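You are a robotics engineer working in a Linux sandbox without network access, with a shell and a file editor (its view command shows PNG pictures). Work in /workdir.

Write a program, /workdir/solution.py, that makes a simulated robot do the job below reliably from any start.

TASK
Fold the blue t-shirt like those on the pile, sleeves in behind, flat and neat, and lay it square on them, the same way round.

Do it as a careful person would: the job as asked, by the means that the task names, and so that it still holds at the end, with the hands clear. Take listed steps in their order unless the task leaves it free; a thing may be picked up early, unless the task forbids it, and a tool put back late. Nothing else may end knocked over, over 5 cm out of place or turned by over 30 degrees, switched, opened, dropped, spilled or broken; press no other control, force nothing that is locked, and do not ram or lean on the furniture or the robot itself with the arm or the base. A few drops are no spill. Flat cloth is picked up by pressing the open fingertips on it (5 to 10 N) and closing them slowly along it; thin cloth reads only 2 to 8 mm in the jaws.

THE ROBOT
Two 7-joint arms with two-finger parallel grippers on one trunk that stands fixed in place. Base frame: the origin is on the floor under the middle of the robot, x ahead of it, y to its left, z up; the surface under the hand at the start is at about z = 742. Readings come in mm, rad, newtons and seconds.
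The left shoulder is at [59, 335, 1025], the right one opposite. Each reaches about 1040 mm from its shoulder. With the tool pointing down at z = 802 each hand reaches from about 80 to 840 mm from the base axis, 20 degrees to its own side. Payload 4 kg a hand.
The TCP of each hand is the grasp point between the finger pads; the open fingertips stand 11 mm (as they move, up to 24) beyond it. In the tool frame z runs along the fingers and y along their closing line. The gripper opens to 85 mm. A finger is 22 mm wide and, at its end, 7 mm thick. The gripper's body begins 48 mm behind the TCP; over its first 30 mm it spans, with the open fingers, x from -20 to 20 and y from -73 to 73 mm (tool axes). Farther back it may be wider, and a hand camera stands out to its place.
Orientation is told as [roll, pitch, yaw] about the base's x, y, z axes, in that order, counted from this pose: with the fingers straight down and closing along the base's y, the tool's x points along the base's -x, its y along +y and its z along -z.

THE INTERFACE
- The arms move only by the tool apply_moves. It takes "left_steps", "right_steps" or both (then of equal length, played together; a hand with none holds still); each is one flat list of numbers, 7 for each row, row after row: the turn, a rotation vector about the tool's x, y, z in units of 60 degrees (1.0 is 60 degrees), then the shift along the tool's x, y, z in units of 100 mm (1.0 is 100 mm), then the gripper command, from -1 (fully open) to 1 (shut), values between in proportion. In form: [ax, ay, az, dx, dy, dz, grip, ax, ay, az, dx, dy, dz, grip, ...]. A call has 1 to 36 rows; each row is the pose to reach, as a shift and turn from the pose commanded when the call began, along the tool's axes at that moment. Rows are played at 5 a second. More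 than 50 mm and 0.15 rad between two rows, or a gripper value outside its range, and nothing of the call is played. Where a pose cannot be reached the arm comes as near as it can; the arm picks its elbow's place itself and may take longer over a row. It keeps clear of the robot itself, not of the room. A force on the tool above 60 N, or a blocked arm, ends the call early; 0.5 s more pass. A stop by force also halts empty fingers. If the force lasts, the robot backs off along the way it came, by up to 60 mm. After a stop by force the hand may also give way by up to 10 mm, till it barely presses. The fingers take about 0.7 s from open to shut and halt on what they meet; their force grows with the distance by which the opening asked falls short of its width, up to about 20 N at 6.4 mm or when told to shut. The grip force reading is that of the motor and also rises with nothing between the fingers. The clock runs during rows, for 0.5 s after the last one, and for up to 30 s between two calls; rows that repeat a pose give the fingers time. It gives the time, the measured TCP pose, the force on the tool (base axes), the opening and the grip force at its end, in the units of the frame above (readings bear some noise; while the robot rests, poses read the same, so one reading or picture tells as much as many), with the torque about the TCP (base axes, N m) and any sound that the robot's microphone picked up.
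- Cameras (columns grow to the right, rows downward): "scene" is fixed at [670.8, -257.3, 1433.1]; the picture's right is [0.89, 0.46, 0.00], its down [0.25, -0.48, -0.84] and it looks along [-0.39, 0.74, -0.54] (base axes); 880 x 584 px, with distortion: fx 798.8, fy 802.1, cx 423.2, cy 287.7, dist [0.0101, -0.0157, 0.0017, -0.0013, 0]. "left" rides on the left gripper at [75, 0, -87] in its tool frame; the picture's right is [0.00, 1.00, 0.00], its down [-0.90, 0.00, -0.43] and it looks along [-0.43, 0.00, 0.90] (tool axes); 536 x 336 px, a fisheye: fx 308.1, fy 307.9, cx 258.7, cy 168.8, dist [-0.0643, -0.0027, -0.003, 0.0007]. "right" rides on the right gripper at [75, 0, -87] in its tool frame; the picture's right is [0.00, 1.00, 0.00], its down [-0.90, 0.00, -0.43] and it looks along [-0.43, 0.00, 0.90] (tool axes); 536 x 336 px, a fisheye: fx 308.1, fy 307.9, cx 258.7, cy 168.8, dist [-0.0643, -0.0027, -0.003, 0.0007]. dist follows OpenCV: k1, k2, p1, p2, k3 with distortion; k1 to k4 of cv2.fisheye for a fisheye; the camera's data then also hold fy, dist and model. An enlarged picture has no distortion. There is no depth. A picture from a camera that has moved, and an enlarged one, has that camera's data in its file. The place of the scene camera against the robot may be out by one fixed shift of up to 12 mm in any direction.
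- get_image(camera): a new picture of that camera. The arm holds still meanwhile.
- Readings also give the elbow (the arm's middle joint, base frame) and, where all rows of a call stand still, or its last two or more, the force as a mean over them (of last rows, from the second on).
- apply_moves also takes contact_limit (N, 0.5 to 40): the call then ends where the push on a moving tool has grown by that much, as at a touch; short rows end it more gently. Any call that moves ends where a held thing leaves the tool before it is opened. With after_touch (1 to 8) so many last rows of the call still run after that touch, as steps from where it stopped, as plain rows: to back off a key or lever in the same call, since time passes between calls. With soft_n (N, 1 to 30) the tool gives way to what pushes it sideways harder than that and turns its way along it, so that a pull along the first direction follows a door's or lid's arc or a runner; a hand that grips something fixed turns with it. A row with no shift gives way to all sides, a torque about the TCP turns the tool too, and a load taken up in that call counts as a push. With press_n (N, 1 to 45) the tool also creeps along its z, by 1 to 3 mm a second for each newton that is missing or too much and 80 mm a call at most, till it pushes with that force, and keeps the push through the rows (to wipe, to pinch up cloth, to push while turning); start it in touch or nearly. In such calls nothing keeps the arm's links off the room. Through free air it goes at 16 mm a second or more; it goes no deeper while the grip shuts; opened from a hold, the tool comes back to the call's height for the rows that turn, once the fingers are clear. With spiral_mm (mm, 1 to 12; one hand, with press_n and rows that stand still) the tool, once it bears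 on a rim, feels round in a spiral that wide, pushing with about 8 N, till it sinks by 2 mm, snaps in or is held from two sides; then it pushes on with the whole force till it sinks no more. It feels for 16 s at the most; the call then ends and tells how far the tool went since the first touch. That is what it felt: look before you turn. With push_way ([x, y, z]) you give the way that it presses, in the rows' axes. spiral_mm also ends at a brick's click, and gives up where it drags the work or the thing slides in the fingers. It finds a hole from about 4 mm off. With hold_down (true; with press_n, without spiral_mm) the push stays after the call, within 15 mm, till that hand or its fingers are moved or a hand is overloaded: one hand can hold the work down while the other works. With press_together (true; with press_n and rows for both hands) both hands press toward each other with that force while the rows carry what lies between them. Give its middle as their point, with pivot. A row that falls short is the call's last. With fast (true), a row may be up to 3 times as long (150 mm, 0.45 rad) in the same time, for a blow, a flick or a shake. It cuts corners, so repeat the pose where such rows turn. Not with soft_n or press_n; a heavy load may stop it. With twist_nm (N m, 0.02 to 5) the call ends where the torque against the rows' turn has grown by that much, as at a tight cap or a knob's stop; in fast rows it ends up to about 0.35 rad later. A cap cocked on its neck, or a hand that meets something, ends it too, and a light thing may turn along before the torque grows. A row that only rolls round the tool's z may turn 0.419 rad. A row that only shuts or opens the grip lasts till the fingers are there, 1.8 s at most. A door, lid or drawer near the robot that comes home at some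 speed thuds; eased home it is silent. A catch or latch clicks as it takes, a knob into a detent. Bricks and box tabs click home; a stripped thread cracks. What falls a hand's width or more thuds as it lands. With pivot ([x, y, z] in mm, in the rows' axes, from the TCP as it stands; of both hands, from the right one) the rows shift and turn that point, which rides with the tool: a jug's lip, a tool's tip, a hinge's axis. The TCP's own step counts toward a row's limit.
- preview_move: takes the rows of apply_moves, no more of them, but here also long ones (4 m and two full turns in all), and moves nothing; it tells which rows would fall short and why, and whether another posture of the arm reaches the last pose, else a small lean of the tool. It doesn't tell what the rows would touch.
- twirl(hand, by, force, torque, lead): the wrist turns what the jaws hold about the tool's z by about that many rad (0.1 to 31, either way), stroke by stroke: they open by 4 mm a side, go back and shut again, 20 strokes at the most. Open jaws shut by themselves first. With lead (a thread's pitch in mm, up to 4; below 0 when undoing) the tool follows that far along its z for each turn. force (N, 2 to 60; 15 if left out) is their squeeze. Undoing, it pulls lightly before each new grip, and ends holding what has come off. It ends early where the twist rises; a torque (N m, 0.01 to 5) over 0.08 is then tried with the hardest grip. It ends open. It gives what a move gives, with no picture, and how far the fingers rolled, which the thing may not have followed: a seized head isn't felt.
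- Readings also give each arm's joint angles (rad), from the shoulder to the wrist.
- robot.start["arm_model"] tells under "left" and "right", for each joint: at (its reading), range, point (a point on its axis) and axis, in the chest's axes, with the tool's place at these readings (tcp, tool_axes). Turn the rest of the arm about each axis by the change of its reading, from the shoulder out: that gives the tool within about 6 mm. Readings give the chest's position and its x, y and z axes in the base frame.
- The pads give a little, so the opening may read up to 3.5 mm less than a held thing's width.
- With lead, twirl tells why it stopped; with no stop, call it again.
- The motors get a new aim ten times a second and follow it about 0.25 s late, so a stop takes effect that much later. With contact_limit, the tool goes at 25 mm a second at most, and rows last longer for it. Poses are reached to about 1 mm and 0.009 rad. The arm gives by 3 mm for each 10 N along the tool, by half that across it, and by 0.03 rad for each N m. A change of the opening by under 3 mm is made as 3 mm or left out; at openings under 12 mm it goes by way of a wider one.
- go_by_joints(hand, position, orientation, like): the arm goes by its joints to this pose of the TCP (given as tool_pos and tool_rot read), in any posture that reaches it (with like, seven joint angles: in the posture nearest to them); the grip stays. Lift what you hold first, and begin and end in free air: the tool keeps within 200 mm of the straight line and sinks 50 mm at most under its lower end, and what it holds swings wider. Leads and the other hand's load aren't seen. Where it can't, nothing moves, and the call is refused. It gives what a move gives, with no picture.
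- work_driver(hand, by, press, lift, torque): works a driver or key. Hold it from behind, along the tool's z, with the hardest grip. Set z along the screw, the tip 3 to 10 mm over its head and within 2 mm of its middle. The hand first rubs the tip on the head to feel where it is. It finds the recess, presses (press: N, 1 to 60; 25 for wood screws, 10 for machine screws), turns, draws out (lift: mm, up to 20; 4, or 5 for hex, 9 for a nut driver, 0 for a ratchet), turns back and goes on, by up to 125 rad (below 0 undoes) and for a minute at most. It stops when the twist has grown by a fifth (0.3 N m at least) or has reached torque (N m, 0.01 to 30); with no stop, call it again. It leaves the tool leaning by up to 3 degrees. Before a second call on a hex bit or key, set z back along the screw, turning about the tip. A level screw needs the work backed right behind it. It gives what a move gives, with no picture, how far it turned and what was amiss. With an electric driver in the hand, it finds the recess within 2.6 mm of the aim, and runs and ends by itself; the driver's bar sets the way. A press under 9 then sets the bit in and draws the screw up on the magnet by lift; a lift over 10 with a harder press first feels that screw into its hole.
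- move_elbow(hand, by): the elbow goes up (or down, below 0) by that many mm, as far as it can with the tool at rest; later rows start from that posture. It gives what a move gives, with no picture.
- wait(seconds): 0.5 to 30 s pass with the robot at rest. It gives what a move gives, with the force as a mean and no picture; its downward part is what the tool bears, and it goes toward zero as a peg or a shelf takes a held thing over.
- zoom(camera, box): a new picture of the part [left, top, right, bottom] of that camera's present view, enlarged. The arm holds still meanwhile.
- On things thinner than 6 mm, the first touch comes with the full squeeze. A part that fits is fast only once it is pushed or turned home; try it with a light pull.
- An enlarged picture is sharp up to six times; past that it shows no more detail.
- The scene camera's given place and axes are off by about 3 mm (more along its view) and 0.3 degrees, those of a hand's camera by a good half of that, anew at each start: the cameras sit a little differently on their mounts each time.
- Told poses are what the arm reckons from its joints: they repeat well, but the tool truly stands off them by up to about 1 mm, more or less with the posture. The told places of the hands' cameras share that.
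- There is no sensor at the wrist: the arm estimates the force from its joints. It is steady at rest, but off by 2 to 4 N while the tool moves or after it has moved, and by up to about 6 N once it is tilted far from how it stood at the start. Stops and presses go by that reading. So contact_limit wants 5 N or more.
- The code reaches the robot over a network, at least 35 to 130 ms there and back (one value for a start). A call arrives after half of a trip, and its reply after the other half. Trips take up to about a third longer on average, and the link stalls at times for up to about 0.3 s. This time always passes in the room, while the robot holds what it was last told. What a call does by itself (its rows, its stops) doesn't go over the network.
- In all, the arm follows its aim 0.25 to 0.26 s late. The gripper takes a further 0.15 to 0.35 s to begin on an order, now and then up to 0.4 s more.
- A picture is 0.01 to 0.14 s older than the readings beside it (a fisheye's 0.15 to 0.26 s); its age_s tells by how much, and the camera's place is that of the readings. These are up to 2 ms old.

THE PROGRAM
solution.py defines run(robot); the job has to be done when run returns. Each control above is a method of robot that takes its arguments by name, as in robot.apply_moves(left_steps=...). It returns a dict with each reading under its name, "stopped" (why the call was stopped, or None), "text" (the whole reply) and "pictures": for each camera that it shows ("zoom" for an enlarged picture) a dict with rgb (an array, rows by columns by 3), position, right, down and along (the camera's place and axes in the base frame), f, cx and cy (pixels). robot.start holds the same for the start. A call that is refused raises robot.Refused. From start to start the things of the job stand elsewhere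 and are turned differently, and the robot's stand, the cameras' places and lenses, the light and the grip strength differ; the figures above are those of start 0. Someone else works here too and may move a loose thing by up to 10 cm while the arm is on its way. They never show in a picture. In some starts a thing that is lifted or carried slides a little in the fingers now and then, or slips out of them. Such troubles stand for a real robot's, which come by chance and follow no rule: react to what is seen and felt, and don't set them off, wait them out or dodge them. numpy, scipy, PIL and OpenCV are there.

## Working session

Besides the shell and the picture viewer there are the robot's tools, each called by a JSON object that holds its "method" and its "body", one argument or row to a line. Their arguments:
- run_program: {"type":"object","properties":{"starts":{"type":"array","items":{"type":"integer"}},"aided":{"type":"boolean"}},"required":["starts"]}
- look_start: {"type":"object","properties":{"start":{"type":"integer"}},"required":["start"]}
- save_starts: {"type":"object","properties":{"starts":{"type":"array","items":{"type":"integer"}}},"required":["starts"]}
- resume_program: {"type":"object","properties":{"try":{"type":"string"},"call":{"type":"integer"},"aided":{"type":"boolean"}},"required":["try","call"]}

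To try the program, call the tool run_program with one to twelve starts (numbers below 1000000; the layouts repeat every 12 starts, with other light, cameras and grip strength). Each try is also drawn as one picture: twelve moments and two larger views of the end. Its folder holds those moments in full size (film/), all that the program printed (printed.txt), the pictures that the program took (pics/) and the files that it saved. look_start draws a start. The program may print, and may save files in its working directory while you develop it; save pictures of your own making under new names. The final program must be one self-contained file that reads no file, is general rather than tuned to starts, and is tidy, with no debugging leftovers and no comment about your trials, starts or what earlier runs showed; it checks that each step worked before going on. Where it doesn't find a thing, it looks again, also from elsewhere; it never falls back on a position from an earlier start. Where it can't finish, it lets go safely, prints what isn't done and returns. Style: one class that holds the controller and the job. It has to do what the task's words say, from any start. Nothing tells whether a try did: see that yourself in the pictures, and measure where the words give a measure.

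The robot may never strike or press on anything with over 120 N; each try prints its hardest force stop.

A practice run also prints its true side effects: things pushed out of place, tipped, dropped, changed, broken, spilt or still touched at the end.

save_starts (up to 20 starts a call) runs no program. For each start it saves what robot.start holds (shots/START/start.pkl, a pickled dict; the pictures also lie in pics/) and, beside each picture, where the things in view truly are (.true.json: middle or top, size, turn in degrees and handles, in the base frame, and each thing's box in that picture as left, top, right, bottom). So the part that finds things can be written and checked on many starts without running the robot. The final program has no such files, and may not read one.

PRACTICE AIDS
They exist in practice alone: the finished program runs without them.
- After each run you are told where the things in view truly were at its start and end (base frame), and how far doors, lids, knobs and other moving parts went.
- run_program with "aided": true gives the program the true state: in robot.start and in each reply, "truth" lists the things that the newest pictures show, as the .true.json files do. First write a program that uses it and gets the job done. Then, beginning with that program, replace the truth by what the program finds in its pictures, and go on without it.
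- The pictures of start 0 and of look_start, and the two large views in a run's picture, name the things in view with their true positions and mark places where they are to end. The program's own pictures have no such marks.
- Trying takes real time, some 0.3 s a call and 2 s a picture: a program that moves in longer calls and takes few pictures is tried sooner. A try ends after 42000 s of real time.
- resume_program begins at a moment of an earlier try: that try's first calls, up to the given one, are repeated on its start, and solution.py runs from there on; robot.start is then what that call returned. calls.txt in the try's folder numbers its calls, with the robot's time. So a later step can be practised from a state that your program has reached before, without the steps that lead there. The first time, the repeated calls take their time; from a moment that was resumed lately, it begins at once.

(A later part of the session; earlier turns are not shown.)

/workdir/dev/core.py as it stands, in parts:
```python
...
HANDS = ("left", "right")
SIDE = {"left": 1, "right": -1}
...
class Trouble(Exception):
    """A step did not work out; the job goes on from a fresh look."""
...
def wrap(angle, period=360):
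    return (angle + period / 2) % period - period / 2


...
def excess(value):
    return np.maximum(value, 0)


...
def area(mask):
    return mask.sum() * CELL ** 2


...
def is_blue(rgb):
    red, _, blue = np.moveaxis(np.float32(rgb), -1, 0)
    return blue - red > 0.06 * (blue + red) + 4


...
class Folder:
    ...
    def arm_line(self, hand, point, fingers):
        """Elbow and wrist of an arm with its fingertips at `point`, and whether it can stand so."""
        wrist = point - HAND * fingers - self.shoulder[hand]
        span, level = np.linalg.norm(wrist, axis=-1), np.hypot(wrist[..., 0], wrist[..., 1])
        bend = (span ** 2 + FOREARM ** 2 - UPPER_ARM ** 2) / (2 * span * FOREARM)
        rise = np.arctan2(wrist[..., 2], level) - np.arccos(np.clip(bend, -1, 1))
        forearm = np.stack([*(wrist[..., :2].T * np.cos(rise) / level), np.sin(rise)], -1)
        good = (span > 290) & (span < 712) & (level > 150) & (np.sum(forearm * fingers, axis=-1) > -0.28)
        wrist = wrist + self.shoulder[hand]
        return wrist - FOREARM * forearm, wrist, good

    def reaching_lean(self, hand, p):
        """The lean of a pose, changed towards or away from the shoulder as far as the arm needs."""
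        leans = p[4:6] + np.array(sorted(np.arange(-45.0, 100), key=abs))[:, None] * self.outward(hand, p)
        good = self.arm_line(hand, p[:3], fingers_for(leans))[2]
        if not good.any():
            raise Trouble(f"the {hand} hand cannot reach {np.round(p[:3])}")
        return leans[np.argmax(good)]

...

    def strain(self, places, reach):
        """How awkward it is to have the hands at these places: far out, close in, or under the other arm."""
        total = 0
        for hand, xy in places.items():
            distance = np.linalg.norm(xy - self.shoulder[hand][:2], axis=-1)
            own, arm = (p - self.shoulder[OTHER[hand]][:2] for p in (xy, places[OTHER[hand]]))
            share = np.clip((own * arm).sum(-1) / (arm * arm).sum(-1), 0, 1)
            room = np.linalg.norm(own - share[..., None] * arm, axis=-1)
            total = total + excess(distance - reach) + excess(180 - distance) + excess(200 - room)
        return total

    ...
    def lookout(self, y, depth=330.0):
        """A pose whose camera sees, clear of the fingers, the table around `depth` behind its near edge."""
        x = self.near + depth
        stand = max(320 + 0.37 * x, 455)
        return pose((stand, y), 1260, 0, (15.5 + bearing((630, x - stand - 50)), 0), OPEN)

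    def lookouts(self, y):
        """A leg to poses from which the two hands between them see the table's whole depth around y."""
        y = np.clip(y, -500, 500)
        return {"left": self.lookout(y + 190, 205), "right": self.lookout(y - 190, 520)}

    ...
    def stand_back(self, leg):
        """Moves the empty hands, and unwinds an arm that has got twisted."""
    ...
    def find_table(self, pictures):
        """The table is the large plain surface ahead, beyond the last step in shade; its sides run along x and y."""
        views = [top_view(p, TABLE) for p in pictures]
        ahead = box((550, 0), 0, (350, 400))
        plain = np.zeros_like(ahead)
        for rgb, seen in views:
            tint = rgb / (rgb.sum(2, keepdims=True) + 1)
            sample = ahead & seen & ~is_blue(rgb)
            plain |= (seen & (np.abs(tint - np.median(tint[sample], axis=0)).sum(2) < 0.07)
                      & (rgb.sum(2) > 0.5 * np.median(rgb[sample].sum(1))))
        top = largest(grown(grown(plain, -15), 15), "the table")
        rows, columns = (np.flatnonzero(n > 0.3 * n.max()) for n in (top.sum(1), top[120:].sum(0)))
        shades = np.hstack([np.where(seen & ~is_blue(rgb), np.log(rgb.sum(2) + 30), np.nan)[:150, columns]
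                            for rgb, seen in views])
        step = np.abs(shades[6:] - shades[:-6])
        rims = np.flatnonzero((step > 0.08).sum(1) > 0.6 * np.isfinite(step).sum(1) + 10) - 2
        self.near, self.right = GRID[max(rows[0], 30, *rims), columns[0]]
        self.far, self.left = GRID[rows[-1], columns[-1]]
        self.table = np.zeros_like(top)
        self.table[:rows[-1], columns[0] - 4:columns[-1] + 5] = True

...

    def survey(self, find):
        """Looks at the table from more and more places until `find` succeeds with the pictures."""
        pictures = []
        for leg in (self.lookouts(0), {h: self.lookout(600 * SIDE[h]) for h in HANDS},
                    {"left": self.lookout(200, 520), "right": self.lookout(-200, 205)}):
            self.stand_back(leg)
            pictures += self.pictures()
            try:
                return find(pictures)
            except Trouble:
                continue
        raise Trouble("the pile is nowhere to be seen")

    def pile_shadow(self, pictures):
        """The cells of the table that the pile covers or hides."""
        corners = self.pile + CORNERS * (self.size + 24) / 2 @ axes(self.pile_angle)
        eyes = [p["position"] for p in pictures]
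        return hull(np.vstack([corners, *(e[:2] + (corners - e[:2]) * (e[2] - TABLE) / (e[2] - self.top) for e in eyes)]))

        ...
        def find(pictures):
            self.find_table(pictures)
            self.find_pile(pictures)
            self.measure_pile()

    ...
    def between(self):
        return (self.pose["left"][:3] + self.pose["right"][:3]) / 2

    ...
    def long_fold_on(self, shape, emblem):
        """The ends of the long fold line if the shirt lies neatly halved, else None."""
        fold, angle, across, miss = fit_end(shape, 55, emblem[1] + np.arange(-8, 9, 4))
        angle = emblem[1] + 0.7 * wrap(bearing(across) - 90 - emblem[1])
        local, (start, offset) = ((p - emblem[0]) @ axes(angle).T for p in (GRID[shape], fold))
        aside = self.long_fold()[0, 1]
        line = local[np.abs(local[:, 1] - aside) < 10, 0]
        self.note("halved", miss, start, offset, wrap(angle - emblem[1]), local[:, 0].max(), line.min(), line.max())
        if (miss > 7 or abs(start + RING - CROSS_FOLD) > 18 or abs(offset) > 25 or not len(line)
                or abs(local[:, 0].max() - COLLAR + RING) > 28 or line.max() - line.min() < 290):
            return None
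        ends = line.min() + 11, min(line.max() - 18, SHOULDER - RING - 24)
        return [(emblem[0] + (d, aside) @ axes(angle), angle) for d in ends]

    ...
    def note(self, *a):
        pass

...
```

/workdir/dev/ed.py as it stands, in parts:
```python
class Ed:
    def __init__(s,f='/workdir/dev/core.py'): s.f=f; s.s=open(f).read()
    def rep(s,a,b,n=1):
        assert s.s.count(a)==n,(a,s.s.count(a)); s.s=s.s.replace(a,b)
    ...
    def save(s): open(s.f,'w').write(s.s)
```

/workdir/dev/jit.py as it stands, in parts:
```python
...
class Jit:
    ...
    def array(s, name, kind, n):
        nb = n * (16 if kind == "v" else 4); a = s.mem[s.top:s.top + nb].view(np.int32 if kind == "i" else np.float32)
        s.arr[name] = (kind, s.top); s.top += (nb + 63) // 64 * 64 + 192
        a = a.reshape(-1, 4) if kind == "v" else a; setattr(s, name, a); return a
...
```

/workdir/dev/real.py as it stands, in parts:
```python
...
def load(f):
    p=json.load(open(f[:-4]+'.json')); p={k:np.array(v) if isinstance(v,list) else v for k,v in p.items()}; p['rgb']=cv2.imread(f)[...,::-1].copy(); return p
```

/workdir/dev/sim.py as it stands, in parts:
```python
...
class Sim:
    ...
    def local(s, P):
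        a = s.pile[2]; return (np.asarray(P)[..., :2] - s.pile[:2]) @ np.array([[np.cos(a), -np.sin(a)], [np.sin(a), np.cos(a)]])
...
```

```bash
cd /workdir && python3 - <<'E'
import sys; sys.path.insert(0,'dev')
from ed import Ed
e=Ed('dev/core.py')
e.rep('''        self.note("halved", miss, start, offset, wrap(angle - emblem[1]), local[:, 0].max(), line.min(), line.max())
''','''        self.note("halved", miss, start, offset, wrap(angle - emblem[1]), local[:, 0].max(), len(line) and (line.min(), line.max()))
''')
e.save()
E
cat dev/ed.py; time ./loc "2 3 4 5" flat=1 limit=300; cat sim/2/log.txt | cut -c1-260 | head -80
```

```text
class Ed:
    def __init__(s,f='/workdir/dev/core.py'): s.f=f; s.s=open(f).read()
    def rep(s,a,b,n=1):
        assert s.s.count(a)==n,(a,s.s.count(a)); s.s=s.s.replace(a,b)
    def between(s,a,b,new):
        assert s.s.count(a)==1,(a,s.s.count(a)); i=s.s.index(a); j=s.s.index(b,i+1); s.s=s.s[:i]+new+s.s[j:]
    def save(s): open(s.f,'w').write(s.s)
RESULT 2 bad t=300 awake=166 over(near,far,right,left)=[-233, 5, -364, 782] neck=[172, 552] up=0.56 top=277 pile=0/0 maxF=15 KB=7000 wall=78 warn: []  
RESULT 3 bad t=300 awake=189 over(near,far,right,left)=[-164, -54, -406, 714] neck=[63, 806] up=0.58 top=664 pile=274/21 maxF=16 KB=7000 wall=90 warn: []  
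RESULT 5 bad t=300 awake=2 over(near,far,right,left)=[-52, 210, -440, 899] neck=[234, 667] up=0.67 top=16 pile=362/1 maxF=0 KB=7000 wall=19 warn: []  
RESULT 4 bad t=202 awake=84 over(near,far,right,left)=[42, 9, 56, 22] neck=[144, 45] up=1.00 top=70 pile=15/4 maxF=16 KB=7000 wall=44 warn: []  
[0 t=0.0] > take_up_posture left
[0 t=7.5] > take_up_posture right
[0 t=16.1]   mv l[470,190,1260,0,5,0,85] F1,0,0 w85.0 e[0,0,0] q[0.3,0.2,-0.1,0.9,0.1,1.8,-0.4] r[586,-190,1260,0,23,0,85] F-0,1,-1 w85.0 e[0,0,0] q[0.4,0.3,0.1,0.8,0.1,1.6,-0.3]  
[1 t=16.6] pile [427, -249] 5.6 [350, 275] 777.0
[1 t=17.8]   mv r[483,-339,1260,0,7,0,85] F0,-0,0 w85.0 e[0,0,0] q[0.0,0.2,0.1,1.0,-0.0,1.8,0.0]  
[1 t=19.5]   mv l[509,261,1260,0,11,0,85] F-1,0,-0 w85.0 e[0,0,0] q[0.2,0.2,-0.0,0.9,0.0,1.8,-0.2] r[483,-159,1260,0,7,0,85] F1,-1,1 w85.0 e[0,0,0] q[0.4,0.2,-0.1,0.9,0.1,1.8,-0.4]  
[2 t=20.0] pile [427, -249] 5.7 [350, 275] 777.0
[3 t=20.0] pile [427, -249] 6.2 [350, 271] 779.0
[3 t=20.0] plan 180.0 927.5 -655.0 845.0 340.2 None
[3 t=21.4]   mv l[462,530,1260,0,4,0,85] F-1,0,-0 w85.0 e[0,0,0] q[-0.4,0.2,0.2,0.9,-0.1,1.8,0.5] r[579,150,1260,0,22,0,85] F0,0,-0 w85.0 e[0,0,0] q[0.9,0.6,-0.0,0.5,0.4,1.4,-0.9]  
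[3 t=21.9] see 1 area 246 ring True [[713, 347], 1.9]
[3 t=21.9] halved 3.1 -474.8 -0.2 0.1 27.2 [-473.7, 22.2]
[3 t=21.9] hem [239, 329] 2.2 [-8, 231] 3.3
[4 t=21.9] > halve mask [239, 329] 2.2 [-8, 231]
[4 t=21.9] plan 180.0 927.5 -655.0 845.0 340.2 [[455, -55], 60]
[4 t=21.9] > pinch {'l': [546, 564, 742, -88, 0, 0], 'r': [563, 118, 742, -88, 0, 0]} gap=36
[4 t=24.3]   mv l[546,564,784,-88,0,0,36] F0,-1,0 w36.0 e[0,0,0] q[-0.5,0.8,-0.1,1.5,0.1,0.9,1.9] r[563,118,784,-88,0,0,36] F0,1,-0 w36.0 e[0,0,0] q[0.7,1.1,0.1,0.8,-0.1,1.3,-2.2]  
[4 t=26.1]   mv l[546,564,754,-88,0,0,36] F-0,1,-0 w36.0 e[0,0,0] q[-0.5,0.8,-0.1,1.5,0.1,0.8,1.9] r[563,118,754,-88,0,0,36] F0,1,-1 w36.0 e[0,0,0] q[0.7,1.1,0.1,0.8,-0.0,1.2,-2.2]  
[4 t=27.1]   mv l[546,564,741,-88,0,0,36] F-0,1,5 w36.0 e[0,0,2] q[-0.5,0.9,-0.1,1.5,0.1,0.8,1.9] r[563,118,741,-88,0,0,36] F1,-0,8 w36.0 e[0,0,2] q[0.7,1.1,0.0,0.8,-0.0,1.2,-2.2]  
[5 t=28.3]   mv l[546,564,751,-88,0,0,0] F-0,0,-0 w2.6 e[0,0,0] q[-0.5,0.8,-0.1,1.5,0.1,0.8,1.9] r[563,118,751,-88,0,0,0] F-2,0,2 w2.6 e[0,0,0] q[0.7,1.1,0.0,0.8,-0.0,1.2,-2.2]  
[5 t=30.6]   mv l[590,556,1211,-88,13,5,0] F1,-0,-2 w2.6 e[0,0,0] q[-0.4,0.6,-0.1,0.5,0.0,1.8,1.9] r[607,100,1211,-88,24,19,0] F-1,0,-1 w2.6 e[0,0,0] q[0.7,0.6,0.0,0.5,-0.0,1.5,-2.2]  
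[5 t=30.6] > lay_down [664, 308] [455, -55] 369.0 455.8 60
[7 t=35.1]   mv l[258,59,752,-30,0,0,0] F2,-2,-1 w2.6 e[0,0,0] q[0.9,0.6,-0.1,2.2,0.2,0.4,-0.6] r[652,-169,752,-30,0,0,0] F-0,2,-0 w2.6 e[0,0,0] q[0.2,1.0,-0.1,1.2,0.1,1.0,-0.8]  
[7 t=37.9]   mv l[245,37,892,-30,0,0,26] F1,0,-1 w26.0 e[0,0,0] q[0.9,0.3,-0.2,2.0,0.1,0.9,-0.5] r[640,-191,892,-30,0,0,26] F-0,0,-0 w26.0 e[0,0,0] q[0.2,0.8,-0.1,1.1,0.1,1.3,-0.8]  
[7 t=39.9]   mv l[462,316,1260,0,4,0,85] F0,-0,-0 w85.0 e[0,0,0] q[0.3,0.1,0.3,1.0,-0.0,1.8,0.0] r[579,-64,1260,0,22,0,85] F0,1,-0 w85.0 e[0,0,0] q[0.6,0.5,-0.1,0.6,0.3,1.7,-0.5]  
[7 t=40.4] see 2 area 163 ring True [[536, 83], 61.4]
[7 t=40.4] halved 2.8 -153.8 2.5 0.2 186.2 [-153.9, 152.8]
[7 t=41.6]   mv r[484,-249,1260,0,7,0,85] F2,2,-2 w85.0 e[0,0,0] q[0.1,0.2,-0.1,1.0,0.0,1.8,-0.2]  
[8 t=42.1] pile [428, -249] 6.2 [350, 271] 779.0
[8 t=42.1] > fold_onto_pile [[[345, 24], 61.7], [[473, 261], 61.7]]
[8 t=42.1] > pinch {'l': [473, 261, 742, 62, 0, 0], 'r': [345, 24, 742, 62, 0, 0]} gap=34 stages=3
[8 t=44.4]   mv l[473,261,784,62,0,0,34] F-1,-1,0 w34.0 e[0,0,0] q[0.3,0.6,0.2,1.9,-0.2,0.6,-1.1] r[345,24,784,62,0,0,34] F0,1,-0 w34.0 e[0,0,0] q[0.7,0.7,-0.3,1.8,0.3,0.7,-0.0]  
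[8 t=46.2]   mv l[473,261,754,62,0,0,34] F1,-1,-2 w34.0 e[0,0,0] q[0.3,0.7,0.2,1.9,-0.2,0.5,-1.0] r[345,24,754,62,0,0,34] F-1,0,-1 w34.0 e[0,0,0] q[0.7,0.7,-0.2,1.8,0.3,0.6,-0.1]  
[8 t=47.2]   mv l[473,261,741,62,0,0,34] F-0,-0,13 w34.0 e[0,0,4] q[0.3,0.7,0.2,2.0,-0.2,0.5,-1.0] r[345,24,741,62,0,0,34] F1,-0,12 w34.0 e[0,0,4] q[0.7,0.8,-0.2,1.8,0.3,0.6,-0.1]  
[9 t=51.8]   mv l[473,261,751,62,0,0,0] F0,0,1 w5.2 e[0,0,0] q[0.3,0.7,0.1,2.0,-0.2,0.5,-1.1] r[345,24,751,62,0,0,0] F1,1,-2 w2.6 e[0,0,0] q[0.8,0.7,-0.2,1.8,0.2,0.6,-0.0]  
[9 t=51.8] TROUBLE in fold_onto_pile the right hand cannot reach [ 243. -136. 1349.]
[9 t=51.8] > recover
[9 t=53.1]   mv l[473,261,992,62,0,0,0] F1,-1,-2 w5.2 e[0,0,0] q[0.3,0.3,0.2,1.6,-0.1,1.2,-1.2] r[345,24,992,62,0,0,85] F-2,-0,1 w85.0 e[0,0,0] q[0.7,0.4,-0.3,1.5,0.1,1.2,0.1]  
[10 t=55.1]   mv l[473,261,1392,62,0,0,0] F-1,-1,-4 w5.2 e[0,0,0] q[0.3,0.1,0.2,0.7,-0.0,1.8,-1.2] r[509,-159,1260,0,11,0,85] F-1,1,-1 w85.0 e[0,0,0] q[0.5,0.3,0.1,0.8,0.0,1.8,-0.4]  
[11 t=58.1]   mv l[530,340,872,62,0,0,0] F1,-0,-0 w5.2 e[0,0,0] q[0.0,0.5,0.1,1.7,-0.1,1.0,-1.0]  
[12 t=59.3]   mv l[530,340,972,62,0,0,85] F0,-1,-0 w85.0 e[0,0,0] q[0.0,0.4,0.1,1.5,-0.0,1.2,-1.0]  
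[12 t=61.6]   mv l[462,530,1260,0,4,0,85] F-0,-1,1 w85.0 e[0,0,0] q[-0.5,0.2,0.0,0.9,-0.0,1.8,0.5] r[579,150,1260,0,22,0,85] F1,1,2 w85.0 e[0,0,0] q[0.9,0.6,0.1,0.5,0.3,1.4,-0.8]  
[12 t=63.2]   mv r[484,-249,1260,0,7,0,85] F0,0,-2 w85.0 e[0,0,0] q[0.3,0.2,0.1,1.0,0.0,1.8,-0.2]  
[13 t=63.7] pile [427, -249] 6.2 [350, 271] 779.0
[13 t=65.3]   mv l[462,530,1260,0,4,0,85] F0,2,1 w85.0 e[0,0,0] q[-0.5,0.2,0.0,0.9,-0.0,1.8,0.5] r[579,150,1260,0,22,0,85] F-1,1,1 w85.0 e[0,0,0] q[0.9,0.6,0.0,0.5,0.3,1.4,-0.8]  
[13 t=65.8] see 3 area 50 ring False None
[13 t=65.8] hem [603, 263] 126.6 [-185, -137] 23.9
[13 t=65.8] > shake_out mask
[13 t=65.8] > pinch {'l': [605, 463, 742, 69, 0, 0]} over=170
[13 t=68.3]   mv l[605,463,784,69,0,0,40] F-0,1,1 w40.0 e[0,0,0] q[-0.2,0.8,0.1,1.4,-0.1,0.9,-0.9] r[509,43,1260,0,11,0,85] F-1,2,-1 w85.0 e[0,0,0] q[0.8,0.5,-0.0,0.6,0.2,1.7,-0.7]  
[13 t=70.1]   mv l[605,463,754,69,0,0,40] F-2,-1,1 w40.0 e[0,0,0] q[-0.2,0.9,0.1,1.4,-0.1,0.9,-0.9]  
[13 t=71.1]   mv l[605,463,741,69,0,0,40] F-1,-0,6 w40.0 e[0,0,2] q[-0.2,0.9,0.1,1.4,-0.1,0.8,-0.9]  
[14 t=72.3]   mv l[605,463,751,69,0,0,0] F-1,-0,-0 w2.6 e[0,0,0] q[-0.2,0.9,0.1,1.4,-0.1,0.9,-0.9]  
[14 t=72.3] > trail left
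[16 t=79.3]   mv l[520,775,872,69,0,0,0] F0,0,1 w2.6 e[0,0,0] q[-0.7,0.9,0.2,0.9,-0.1,1.3,-0.4] r[512,75,1260,0,12,0,85] F1,-1,0 w85.0 e[0,0,0] q[0.8,0.5,-0.1,0.6,0.2,1.6,-0.8]  
[16 t=79.8] see 4 area 133 ring False None
[17 t=81.2]   mv l[520,775,942,69,0,0,50] F1,-0,1 w50.0 e[0,0,0] q[-0.7,0.9,0.1,0.7,-0.1,1.5,-0.4]  
[17 t=81.2] > pinch {'l': [582, 97, 742, -65, 0, 0]}
[17 t=84.3]   mv l[582,97,784,-65,0,0,40] F1,1,-1 w40.0 e[0,0,0] q[0.2,0.9,-0.3,1.3,0.3,1.0,0.5] r[509,-323,1260,0,11,0,85] F-1,-0,2 w85.0 e[0,0,0] q[0.0,0.2,0.0,0.9,-0.0,1.8,-0.0]  
[17 t=86.1]   mv l[582,97,754,-65,0,0,40] F0,-0,1 w40.0 e[0,0,0] q[0.3,0.9,-0.3,1.4,0.3,0.9,0.5]  
[17 t=87.1]   mv l[582,97,741,-65,0,0,40] F1,1,6 w40.0 e[0,0,2] q[0.3,0.9,-0.3,1.4,0.3,0.9,0.5]  
[18 t=88.3]   mv l[582,97,751,-65,0,0,0] F1,-1,1 w5.2 e[0,0,0] q[0.3,0.9,-0.3,1.4,0.3,0.9,0.5]  
[18 t=88.3] > trail left
[20 t=95.1]   mv l[520,775,872,-65,0,0,0] F-0,-0,-2 w5.2 e[0,0,0] q[-0.7,0.9,0.1,0.9,-0.1,1.3,2.0] r[512,75,1260,0,12,0,85] F1,1,-1 w85.0 e[0,0,0] q[0.8,0.5,-0.1,0.6,0.2,1.6,-0.8]  
[20 t=95.6] see 5 area 135 ring False None
[21 t=97.0]   mv l[520,775,942,-65,0,0,50] F-0,2,0 w50.0 e[0,0,0] q[-0.7,0.9,0.1,0.7,-0.1,1.5,1.9]  
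[21 t=97.0] > pinch {'l': [559, 165, 742, -88, 0, 0]}
[21 t=99.6]   mv l[559,165,784,-88,0,0,40] F-1,-1,-1 w40.0 e[0,0,0] q[0.3,0.8,-0.0,1.5,0.0,0.8,1.2] r[509,-255,1260,0,11,0,85] F-0,0,-1 w85.0 e[0,0,0] q[0.2,0.2,-0.0,0.9,0.0,1.8,-0.2]  
[21 t=101.4]   mv l[559,165,754,-88,0,0,40] F-1,0,0 w40.0 e[0,0,0] q[0.3,0.8,-0.0,1.6,0.0,0.8,1.2]  
[21 t=102.4]   mv l[559,165,741,-88,0,0,40] F-0,1,12 w40.0 e[0,0,4] q[0.3,0.8,-0.0,1.6,0.0,0.7,1.2]  
[22 t=103.6]   mv l[559,165,751,-88,0,0,0] F-1,-0,-0 w5.2 e[0,0,0] q[0.3,0.8,-0.0,1.6,0.0,0.8,1.2]  
[22 t=103.6] > trail left
[24 t=110.5]   mv l[520,775,872,-88,0,0,0] F1,-1,-0 w5.2 e[0,0,0] q[-0.7,0.9,0.1,0.9,-0.1,1.3,2.4] r[512,75,1260,0,12,0,85] F-0,-2,1 w85.0 e[0,0,0] q[0.8,0.5,-0.1,0.6,0.2,1.6,-0.8]  
[24 t=111.0] see 6 area 125 ring False None
[25 t=112.4]   mv l[520,775,942,-88,0,0,50] F0,-0,-1 w50.0 e[0,0,0] q[-0.7,0.9,0.1,0.7,-0.1,1.5,2.3]  
[25 t=112.4] > pinch {'l': [550, 153, 742, -55, 0, 0]}
[25 t=115.2]   mv l[550,153,784,-55,0,0,40] F0,1,-0 w40.0 e[0,0,0] q[0.4,0.8,0.1,1.6,-0.1,0.8,0.7] r[509,-267,1260,0,11,0,85] F-1,2,-1 w85.0 e[0,0,0] q[0.2,0.2,0.0,0.9,0.0,1.8,-0.1]  
[25 t=117.0]   mv l[550,153,754,-55,0,0,40] F0,-0,1 w40.0 e[0,0,0] q[0.4,0.8,0.1,1.6,-0.1,0.8,0.7]  
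[25 t=118.0]   mv l[550,153,741,-55,0,0,40] F0,2,7 w40.0 e[0,0,2] q[0.4,0.8,0.1,1.6,-0.1,0.7,0.7]  
[25 t=119.2]   mv l[550,153,751,-55,0,0,0] F-1,-0,-0 w5.2 e[0,0,0] q[0.4,0.8,0.1,1.6,-0.1,0.8,0.7]  
real	2m3.697s
user	3m19.693s
sys	0m2.309s
```

```bash
cd /workdir && cat > dev/rm.py <<'E'
import sys,pickle; sys.path.insert(0,'dev')
import numpy as np, core
class R: start=pickle.load(open('shots/0/start.pkl','rb'))
f=core.Folder(R)
for z in (750,800,900,1000,1100,1200,1250,1300,1350,1400,1450,1500,1560):
    out=[]
    for d in range(140,1060,40):
        try: out.append("%3d"%f.reaching_lean("right",np.array([60+d,-330,z,0,0,0.]))[0])
        except core.Trouble: out.append("  .")
    print("%4d"%z," ".join(out))
print("    "," ".join("%3d"%d for d in range(140,1060,40)))
E
python3 dev/rm.py; cut -c1-200 sim/5/log.txt | head -40; cut -c1-200 sim/3/log.txt | grep -v " mv " | head -30; cut -c1-200 sim/4/log.txt | grep -v " mv " | head -50
```

```text
 750 -26 -18 -11  -4   0   0   0   0   0   0   0   0   0   0   0   5  12  19  26  34  43  54   .
 800 -24 -16  -8  -1   0   0   0   0   0   0   0   0   0   0   0   6  13  19  27  34  43  53  73
 900 -11  -3   0   0   0   0   0   0   0   0   0   0   0   0   3   9  16  23  30  37  45  54  67
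1000  -1   0   0   0   0   0   0   0   0   0   0   0   0   3   9  16  22  28  35  42  49  58  69
1100  -1   0   0   0   0   0   0   0   0   0   0   0   6  12  18  24  30  36  42  48  56  64  76
1200   .   4   1   0   0   0   1   2   4   6   9  12  18  23  29  34  39  45  51  57  64  73  87
1250   .   .   .  10   9   9   9  10  11  13  15  20  25  30  35  40  45  50  56  62  70  79  98
1300   .   .   .   .  17  17  17  17  18  20  23  27  32  36  41  46  50  56  61  68  75  86   .
1350   .   .   .   .   .  25  24  25  26  27  31  35  39  43  47  52  57  62  67  74  82  94   .
1400   .   .   .   .   .  32  32  32  33  36  39  43  46  50  54  58  63  68  74  81  90   .   .
1450   .   .   .   .   .   .  39  40  42  45  47  50  54  57  61  65  70  75  81  88   .   .   .
1500   .   .   .   .   .   .   .  49  51  53  56  58  61  65  68  72  77  82  89  98   .   .   .
1560   .   .   .   .   .   .   .   .  61  63  65  68  71  74  77  81  86  92   .   .   .   .   .
     140 180 220 260 300 340 380 420 460 500 540 580 620 660 700 740 780 820 860 900 940 980 1020
[0 t=0.0] > take_up_posture left
[0 t=7.7] > take_up_posture right
[0 t=16.2]   mv l[470,190,1260,0,5,0,85] F-0,-1,-0 w85.0 e[0,0,0] q[0.3,0.2,-0.1,0.9,0.1,1.8,-0.4] r[586,-190,1260,0,23,0,85] F-1,-1,0 w85.0 e[0,0,0] q[0.4,0.3,0.1,0.8,0.1,1.6,-0.3]  
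[1 t=16.7] pile [621, -118] 23.1 [350, 275] 777.0
[1 t=17.5]   mv r[555,-208,1260,0,18,0,85] F1,1,-1 w85.0 e[0,0,0] q[0.3,0.3,0.1,0.8,0.1,1.7,-0.3]  
[1 t=19.2]   mv l[527,392,1260,0,14,0,85] F-2,0,0 w85.0 e[0,0,0] q[-0.1,0.3,0.1,0.8,-0.1,1.8,0.2] r[555,-28,1260,0,18,0,85] F-0,-1,-0 w85.0 e[0,0,0] q[0.7,0.5,0.0,0.6,0.2,1.7,-0.6]  
[1 t=19.7] pile [620, -120] 23.2 [350, 275] 777.0
[2 t=19.7] pile [621, -119] 23.1 [350, 272] 782.0
[2 t=19.7] plan 230.0 982.5 -250.0 612.5 509.9 None
[2 t=21.3]   mv l[481,690,1260,0,7,0,85] F1,0,0 w85.0 e[0,0,0] q[-0.7,0.4,0.2,0.6,-0.2,1.8,0.8] r[598,310,1260,0,25,0,85] F-0,0,1 w85.0 e[0,0,0] q[1.0,0.7,0.1,0.5,0.4,1.0,-1.1]  
[2 t=21.3] > take_up_posture left
[2 t=25.3]   mv l[481,690,1260,0,7,0,85] F-0,-1,1 w85.0 e[0,0,0] q[-0.5,0.5,0.8,0.6,-0.5,1.8,0.9] r[598,310,1260,0,25,0,85] F1,-1,-1 w85.0 e[0,0,0] q[1.0,0.7,0.1,0.5,0.4,1.0,-1.1]  
[2 t=25.8] see 1 area 181 ring True [[766, 505], 0.8]
[3 t=25.8] halved 14.3 -476.3 -9.7 -0.2 28.2 0
[3 t=25.8] hem [540, 624] -90.0 [249, 0] 3.3
[3 t=25.8] > push_pile [180, 220, -24]
[3 t=28.2]   mv r[823,-32,797,23,-4,-2,85] F-0,0,-1 w85.0 e[0,0,0] q[0.3,1.3,-0.1,0.5,0.2,1.0,-0.0]  
[3 t=30.5]   mv r[823,-32,754,23,-4,-2,85] F-1,0,0 w85.0 e[0,0,0] q[0.3,1.3,-0.1,0.5,0.1,1.0,-0.0]  
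[3 t=34.3]   mv r[615,-164,754,-1,-4,0,85] F-1,0,1 w85.0 e[0,0,0] q[0.3,1.0,-0.0,1.2,0.0,1.0,-0.3]  
[3 t=35.5]   mv r[615,-164,942,-1,-4,0,85] F0,1,2 w85.0 e[0,0,0] q[0.3,0.8,-0.0,1.0,0.0,1.4,-0.3]  
[3 t=37.1]   mv r[475,-161,1260,0,6,0,85] F-0,-1,1 w85.0 e[0,0,0] q[0.4,0.2,-0.0,0.9,0.1,1.8,-0.4]  
[3 t=39.6]   mv l[481,190,1260,0,7,0,85] F-0,-0,-1 w85.0 e[0,0,0] q[0.5,0.2,0.3,0.9,-0.0,1.8,-0.3] r[598,-190,1260,0,25,0,85] F1,-0,-0 w85.0 e[0,0,0] q[0.3,0.3,0.0,0.8,0.1,1.6,-0.3]  
[3 t=40.1] pile [445, 436] 90.0 [350, 272] 782.0
[3 t=40.1] pile [445, 436] 90.0 [350, 272] 782.0
[3 t=40.1] > push_pile [180, 510, 0]
[3 t=42.7]   mv l[445,656,797,90,0,-4,85] F0,0,-1 w85.0 e[0,0,0] q[-0.5,0.8,0.4,1.6,-0.4,0.9,-0.5] r[527,-309,1260,0,14,0,85] F0,-0,-0 w85.0 e[0,0,0] q[0.1,0.3,0.0,0.8,0.0,1.8,-0.0]  
[3 t=45.1]   mv l[445,656,754,90,0,-4,85] F-1,-0,1 w85.0 e[0,0,0] q[-0.5,0.9,0.4,1.6,-0.5,0.8,-0.5]  
[4 t=51.3]   mv l[445,136,754,90,0,-4,85] F-1,-0,1 w85.0 e[0,0,0] q[0.6,0.7,0.2,1.9,-0.4,0.5,-1.6]  
[4 t=52.5]   mv l[445,136,942,90,0,-4,85] F0,0,0 w85.0 e[0,0,0] q[0.7,0.4,0.4,1.7,-0.2,1.0,-1.8]  
[4 t=55.2]   mv l[527,346,1260,0,14,0,85] F-2,-1,-1 w85.0 e[0,0,0] q[0.1,0.3,0.2,0.9,-0.1,1.8,0.1] r[490,-74,1260,0,8,0,85] F0,-1,-0 w85.0 e[0,0,0] q[0.6,0.3,-0.1,0.7,0.1,1.8,-0.6]  
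[4 t=56.7]   mv l[481,190,1260,0,7,0,85] F0,-0,-1 w85.0 e[0,0,0] q[0.4,0.2,0.1,0.9,0.0,1.8,-0.3] r[598,-190,1260,0,25,0,85] F0,-1,1 w85.0 e[0,0,0] q[0.3,0.3,-0.0,0.8,0.1,1.6,-0.3]  
[4 t=57.2] pile [599, 488] 0.0 [350, 272] 782.0
[4 t=57.2] pile [599, 488] 0.0 [350, 272] 782.0
[4 t=57.2] > push_pile [270, 510, 0]
[4 t=59.9]   mv l[599,669,797,90,0,-4,85] F-0,-0,-1 w85.0 e[0,0,0] q[-0.5,1.0,0.3,1.0,-0.3,1.2,-0.8] r[527,-296,1260,0,14,0,85] F-0,0,-1 w85.0 e[0,0,0] q[0.1,0.3,0.0,0.8,0.0,1.8,-0.1]  
[4 t=62.2]   mv l[599,669,754,90,0,-4,85] F-1,-0,1 w85.0 e[0,0,0] q[-0.5,1.1,0.3,1.0,-0.3,1.1,-0.8]  
[4 t=68.4]   mv l[599,149,754,90,0,-4,85] F0,-0,-1 w85.0 e[0,0,0] q[0.4,0.9,0.1,1.4,-0.2,0.8,-1.7]  
[4 t=69.6]   mv l[599,149,942,90,0,-4,85] F0,-0,0 w85.0 e[0,0,0] q[0.4,0.7,0.2,1.2,-0.2,1.3,-1.8]  
[4 t=72.3]   mv l[527,398,1260,0,14,0,85] F0,0,-1 w85.0 e[0,0,0] q[-0.2,0.3,-0.1,0.8,-0.0,1.8,0.1] r[547,-22,1260,0,17,0,85] F1,1,-0 w85.0 e[0,0,0] q[0.7,0.5,-0.0,0.6,0.2,1.7,-0.6]  
[4 t=74.0]   mv l[481,190,1260,0,7,0,85] F2,2,-0 w85.0 e[0,0,0] q[0.2,0.2,-0.2,0.9,0.1,1.8,-0.4] r[598,-190,1260,0,25,0,85] F-1,-1,-0 w85.0 e[0,0,0] q[0.3,0.3,-0.0,0.8,0.1,1.6,-0.3]  
[0 t=0.0] > take_up_posture left
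[0 t=7.2] > take_up_posture right
[1 t=16.1] pile [590, -120] 3.4 [350, 275] 777.0
[1 t=19.1] pile [586, -122] 3.8 [350, 275] 777.0
[3 t=19.1] pile [589, -122] 4.0 [351, 272] 782.0
[3 t=19.1] plan 222.5 975.0 -250.0 610.0 461.6 None
[3 t=21.0] see 1 area 178 ring True [[759, 482], -4.8]
[3 t=21.0] halved 22.7 -473.6 -57.2 0.2 27.4 [-90.1, 20.2]
[3 t=21.0] hem [536, 621] -91.2 [241, 0] 5.2
[3 t=21.0] > shake_out mask
[3 t=21.0] > pinch {'l': [724, 154, 742, 59, 0, 0]} over=170
[4 t=28.2] > trail left
[6 t=34.9] see 2 area 97 ring False None
[7 t=36.3] > pinch {'l': [535, 143, 742, 77, 0, 0]}
[8 t=42.4] > trail left
[11 t=49.3] see 3 area 67 ring False None
[11 t=50.7] > pinch {'l': [461, 204, 742, 63, 0, 0]}
[13 t=56.7] > trail left
[16 t=63.9] see 4 area 66 ring False None
[18 t=65.3] > pinch {'l': [432, 242, 742, 46, 0, 0]}
[21 t=71.2] > trail left
[24 t=78.5] see 5 area 70 ring False None
[24 t=78.5] > pinch {'r': [459, 240, 742, 82, 0, 0]}
[28 t=85.7] > lay_out 500
[33 t=96.4] > lay_down [828, 462] [278, 462] 500 546.2
[37 t=105.9] > take_up_posture left
[37 t=111.0] see 6 area 110 ring False None
[37 t=111.0] TROUBLE in shake_out the shirt came down twisted
[37 t=111.0] > recover
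[38 t=113.9] pile [589, -122] 4.0 [351, 272] 782.0
[0 t=0.0] > take_up_posture left
[0 t=6.8] > take_up_posture right
[1 t=16.1] pile [622, -507] -20.3 [350, 275] 777.0
[1 t=19.9] pile [623, -514] -19.9 [350, 275] 777.0
[2 t=19.9] pile [623, -514] -19.7 [349, 272] 779.0
[2 t=19.9] plan 267.5 1015.0 -855.0 657.5 107.9 None
[3 t=22.0] see 1 area 247 ring True [[799, 83], -7.0]
[3 t=22.0] halved 1.2 -474.4 0.3 0.1 28.3 [-474.1, 22.6]
[3 t=22.0] hem [328, 143] -7.3 [27, 226] 1.3
[3 t=22.0] > halve mask [328, 143] -7.3 [27, 226]
[3 t=22.0] plan 267.5 1015.0 -855.0 657.5 107.9 [[492, 120], 60]
[3 t=22.0] > pinch {'l': [668, 322, 742, -97, 0, 0], 'r': [616, -113, 742, -97, 0, 0]} gap=36
[4 t=30.9] > lay_down [702, 483] [492, 120] 369.0 447.5 60
[4 t=30.9] TROUBLE in lay_down the right hand cannot reach [ 896.  371. 1131.]
[4 t=30.9] TROUBLE in halve the right hand cannot reach [ 896.  371. 1131.]
[4 t=30.9] > recover
[9 t=43.3] pile [623, -514] -20.1 [349, 272] 779.0
[9 t=45.6] see 2 area 58 ring True None
[9 t=45.6] hem [554, 227] -75.4 [222, 60] 22.5
[9 t=45.6] > shake_out mask
[9 t=45.6] > pinch {'l': [442, 183, 742, -22, 0, 0]} over=170
[10 t=51.7] > trail left
[13 t=59.9] see 3 area 104 ring False None
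[14 t=61.3] > pinch {'l': [615, 40, 742, 69, 0, 0]}
[15 t=68.8] > trail left
[18 t=76.2] see 4 area 173 ring True None
[18 t=76.2] > pinch {'r': [513, -160, 742, 78, 0, 0]}
[19 t=82.5] > lay_out 500
[20 t=87.2] > lay_down [872, 109] [322, 109] 500 800.0
[22 t=97.7] see 5 area 209 ring False None
[22 t=97.7] > pinch {'l': [331, 483, 742, 116, 0, 0], 'r': [767, -45, 744, -11, 12, -2]}
[23 t=104.6] > lay_out 560 away=False
[24 t=109.0] > lay_down [932, 109] [322, 109] 560 701.6
[26 t=119.3] see 6 area 257 ring False None
[26 t=119.3] hem [831, 109] 180.0 [0, -228] 1.2
[26 t=119.3] > halve mask [831, 109] 180.0 [0, -228]
[26 t=119.3] plan 267.5 1015.0 -855.0 657.5 108.5 [[692, 195], -30]
[26 t=119.3] > pinch {'l': [515, 329, 742, 90, 0, 0], 'r': [515, -108, 742, 90, 0, 0]} gap=36
[28 t=128.8] > lay_down [330, 404] [692, 195] 369.0 446.8 -30
[30 t=138.5] see 7 area 165 ring True [[559, 272], 147.3]
[30 t=138.5] halved 1.5 -160.4 0.9 2.3 187.3 [-162.4, 152.7]
[30 t=141.2] pile [623, -514] -20.3 [349, 272] 779.0
[30 t=141.2] > push_pile [90, 330, 30]
[30 t=154.5] pile [649, -192] 9.8 [349, 272] 779.0
[31 t=156.4] see 8 area 165 ring True [[559, 272], 147.4]
[31 t=156.4] halved 1.5 -160.3 1.0 2.3 188.6 [-162.3, 152.8]
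[31 t=158.3] pile [649, -191] 9.7 [349, 272] 779.0
[31 t=158.3] > fold_onto_pile [[[618, 74], 149.6], [[378, 215], 149.6]]
[31 t=158.3] > pinch {'l': [378, 215, 742, 142, 0, 0], 'r': [618, 74, 742, 150, 0, 0]} gap=34 stages=3
[38 t=188.0] inspect 802.0 [-14, -9] [-5, -1] [[-14, -15], 0.2]
```

```bash
cd /workdir && python3 - <<'E'
import pickle,numpy as np
d=pickle.load(open('shots/0/start.pkl','rb'))
for j in d['arm_model']['left'].get('joints',[]) if isinstance(d['arm_model']['left'],dict) else []: print(j['range'])
E
grep -h "q\[" runs/010_start11*/log.txt | head -3 | cut -c1-200; ls runs | tail -12; ls runs/010_start110 | head
```

```text
009_start110
009_start111
009_start114
009_start115
009_start116
009_start117
010_start110
010_start111
010_start114
010_start115
010_start116
010_start117
calls.txt
film
film.png
log.txt
pics
printed.txt
solution.py
top_01.png
top_02.png
top_03.png
```

```bash
cd /workdir && python3 - <<'E'
import pickle,numpy as np
d=pickle.load(open('shots/0/start.pkl','rb'))
print(d['arm_model']['left'])
E
cat dev/kin.py
```

```text
{'at': [-0.21241, 0.48817, 0.61662, 1.16274, -0.27471, 1.5701, -2.36963], 'range': [[-3.05433, 3.05433], [-2.19911, 2.19911], [-3.05433, 3.05433], [0.03491, 2.53073], [-3.05433, 3.05433], [-2.04204, 2.04204], [-3.05433, 3.05433]], 'point': [[60.0, 330.0, -128.4], [58.9, 335.3, 0.0], [154.0, 362.3, 185.8], [254.7, 378.7, 369.9], [408.3, 519.7, 368.0], [484.4, 593.4, 367.9], [484.5, 593.3, 200.5]], 'axis': [[0.0, 0.0, -1.0], [-0.2108, 0.9775, 0.0], [0.4585, 0.0989, 0.8832], [-0.6712, 0.6898, 0.2712], [0.7166, 0.6975, -0.0007], [-0.6975, 0.7166, 0.0], [-0.0001, -0.0001, -1.0]], 'slides': [False, False, False, False, False, False, False], 'tcp': [484.5, 593.3, 58.4], 'tool_axes': [[-1.0, 0.0, 0.0001], [0.0, 1.0, -0.0001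], [-0.0001, -0.0001, -1.0]]}
import numpy as np
from scipy.spatial.transform import Rotation as Rot
class Arm:
    def __init__(s, model, chest):
        s.at = np.array(model["at"]); s.lo, s.hi = np.array(model["range"]).T
        s.point = np.array(model["point"]) + chest; s.axis = np.array(model["axis"])
        s.axis /= np.linalg.norm(s.axis, axis=1)[:, None]
        s.tcp = np.array(model["tcp"]) + chest; s.R = np.array(model["tool_axes"]).T
        s.K = np.array([np.cross(np.eye(3), a) for a in s.axis]); s.K2 = s.K @ s.K
    def fk(s, q):
        d = q - s.at
        E = np.eye(3) + np.sin(d)[:, None, None] * s.K + (1 - np.cos(d))[:, None, None] * s.K2
        R, t = np.eye(3), np.zeros(3); P = np.empty((7, 3)); A = np.empty((7, 3))
        for i in range(7):
            P[i] = R @ s.point[i] + t; A[i] = R @ s.axis[i]
            R = R @ E[i]; t = P[i] - R @ s.point[i]
        return R @ s.tcp + t, R @ s.R, P, A
    def ik(s, p, R, q, margin=0.03, iters=60):
        q = np.array(q, float)
        for _ in range(iters):
            p1, R1, P, A = s.fk(q)
            e = np.r_[(p - p1) / 300, Rot.from_matrix(R @ R1.T).as_rotvec()]
            n = np.linalg.norm(e)
            if n < 1e-3: break
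            J = np.vstack([np.cross(A, p1 - P).T / 300, A.T])
            dq = J.T @ np.linalg.solve(J @ J.T + 1e-3 * np.eye(6), e * min(1, 0.5 / n))
            q = np.clip(q + dq, s.lo + margin, s.hi - margin)
        return q, n
```

```bash
cd /workdir && python3 - <<'E'
import sys; sys.path.insert(0,'dev')
from ed import Ed
e=Ed('dev/core.py')
e.rep("axis=-1) > -0.28)","axis=-1) > -0.33)")
e.rep('''    def strain(self, places, reach):''','''    def strain(self, places, reach, least=180):''')
e.rep("excess(180 - distance)","excess(least - distance)")
e.between('''    def survey(self, find):''','''    def pile_shadow''','''    def survey(self, find):
        """Looks at the whole table, and from yet another place if `find` does not succeed with the pictures."""
        pictures = []
        for legs in (({h: self.lookout(600 * SIDE[h]) for h in HANDS}, self.lookouts(0)),
                     ({"left": self.lookout(200, 520), "right": self.lookout(-200, 205)},)):
            for leg in legs:
                self.stand_back(leg)
                pictures += self.pictures()
            try:
                return find(pictures)
            except Trouble:
                continue
        raise Trouble("the pile is nowhere to be seen")

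''')
e.rep('''            sample = ahead & seen & ~is_blue(rgb)
            plain |= (seen & (np.abs(tint - np.median(tint[sample], axis=0)).sum(2) < 0.07)
                      & (rgb.sum(2) > 0.5 * np.median(rgb[sample].sum(1))))
''','''            sample = ahead & seen & ~is_blue(rgb)
            if area(sample) > 8000:
                plain |= (seen & (np.abs(tint - np.median(tint[sample], axis=0)).sum(2) < 0.07)
                          & (rgb.sum(2) > 0.5 * np.median(rgb[sample].sum(1))))
''')
e.save()
E
cat dev/real.py; ls runs/010_start110/pics | head; grep -n "" runs/010_start110/log.txt | head -12 | cut -c1-200
```

```text
import sys,glob,json,numpy as np,cv2,os
sys.path.insert(0,'/workdir/dev')
def load(f):
    p=json.load(open(f[:-4]+'.json')); p={k:np.array(v) if isinstance(v,list) else v for k,v in p.items()}; p['rgb']=cv2.imread(f)[...,::-1].copy(); return p
000_left.json
000_left.png
000_right.json
000_right.png
000_scene.json
000_scene.png
007_left.json
007_left.png
008_right.json
008_right.png
1:[82 t=18.3]   mv l[345, 190, 1290, 0, 14, 0, 85] F1,-1 w85.1 r[520, -190, 1290, 0, 29, 0, 85] F-1,1 w85.1  
2:[90 t=19.3]   truth {'centre': [411, 185, 783], 'own_corners': [[290, 262, 744], [416, 203, 743], [308, 132, 745], [363, 279, 743]], 'neck': [544, 141, 751]}
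3:[93 t=19.3] pile [428, -236] 5.84 [350, 275] 777.0
4:[99 t=20.7]   mv r[470, -326, 1310, 0, 19, 0, 85] F0,-2 w85.1  
5:[106 t=21.7]   truth {'centre': [411, 185, 783], 'own_corners': [[290, 262, 744], [416, 203, 743], [308, 132, 745], [363, 279, 743]], 'neck': [544, 141, 751]}
6:[112 t=23.0]   mv l[447, 273, 1290, 0, 14, 0, 85] F0,0 w85.1 r[470, -146, 1310, 0, 19, 0, 85] F-2,0 w85.1  
7:[120 t=24.0]   truth {'centre': [411, 185, 783], 'own_corners': [[290, 262, 744], [416, 203, 743], [308, 132, 745], [363, 279, 743]], 'neck': [544, 141, 751]}
8:[120 t=24.0] pile [429, -247] 5.32 [350, 275] 777.0
9:[121 t=24.0] pile [427, -246] 5.71 [349, 267] 775.0
10:[132 t=26.6]   mv l[325, 190, 1290, 0, 14, 0, 85] F-0,-0 w85.1 r[520, -190, 1290, 0, 27, 0, 85] F-2,2 w85.1  
11:[140 t=27.7]   truth {'centre': [411, 185, 783], 'own_corners': [[290, 262, 744], [416, 203, 743], [308, 132, 745], [363, 279, 743]], 'neck': [544, 141, 751]}
12:[144 t=27.7] see 1 area 39 ring False None
```

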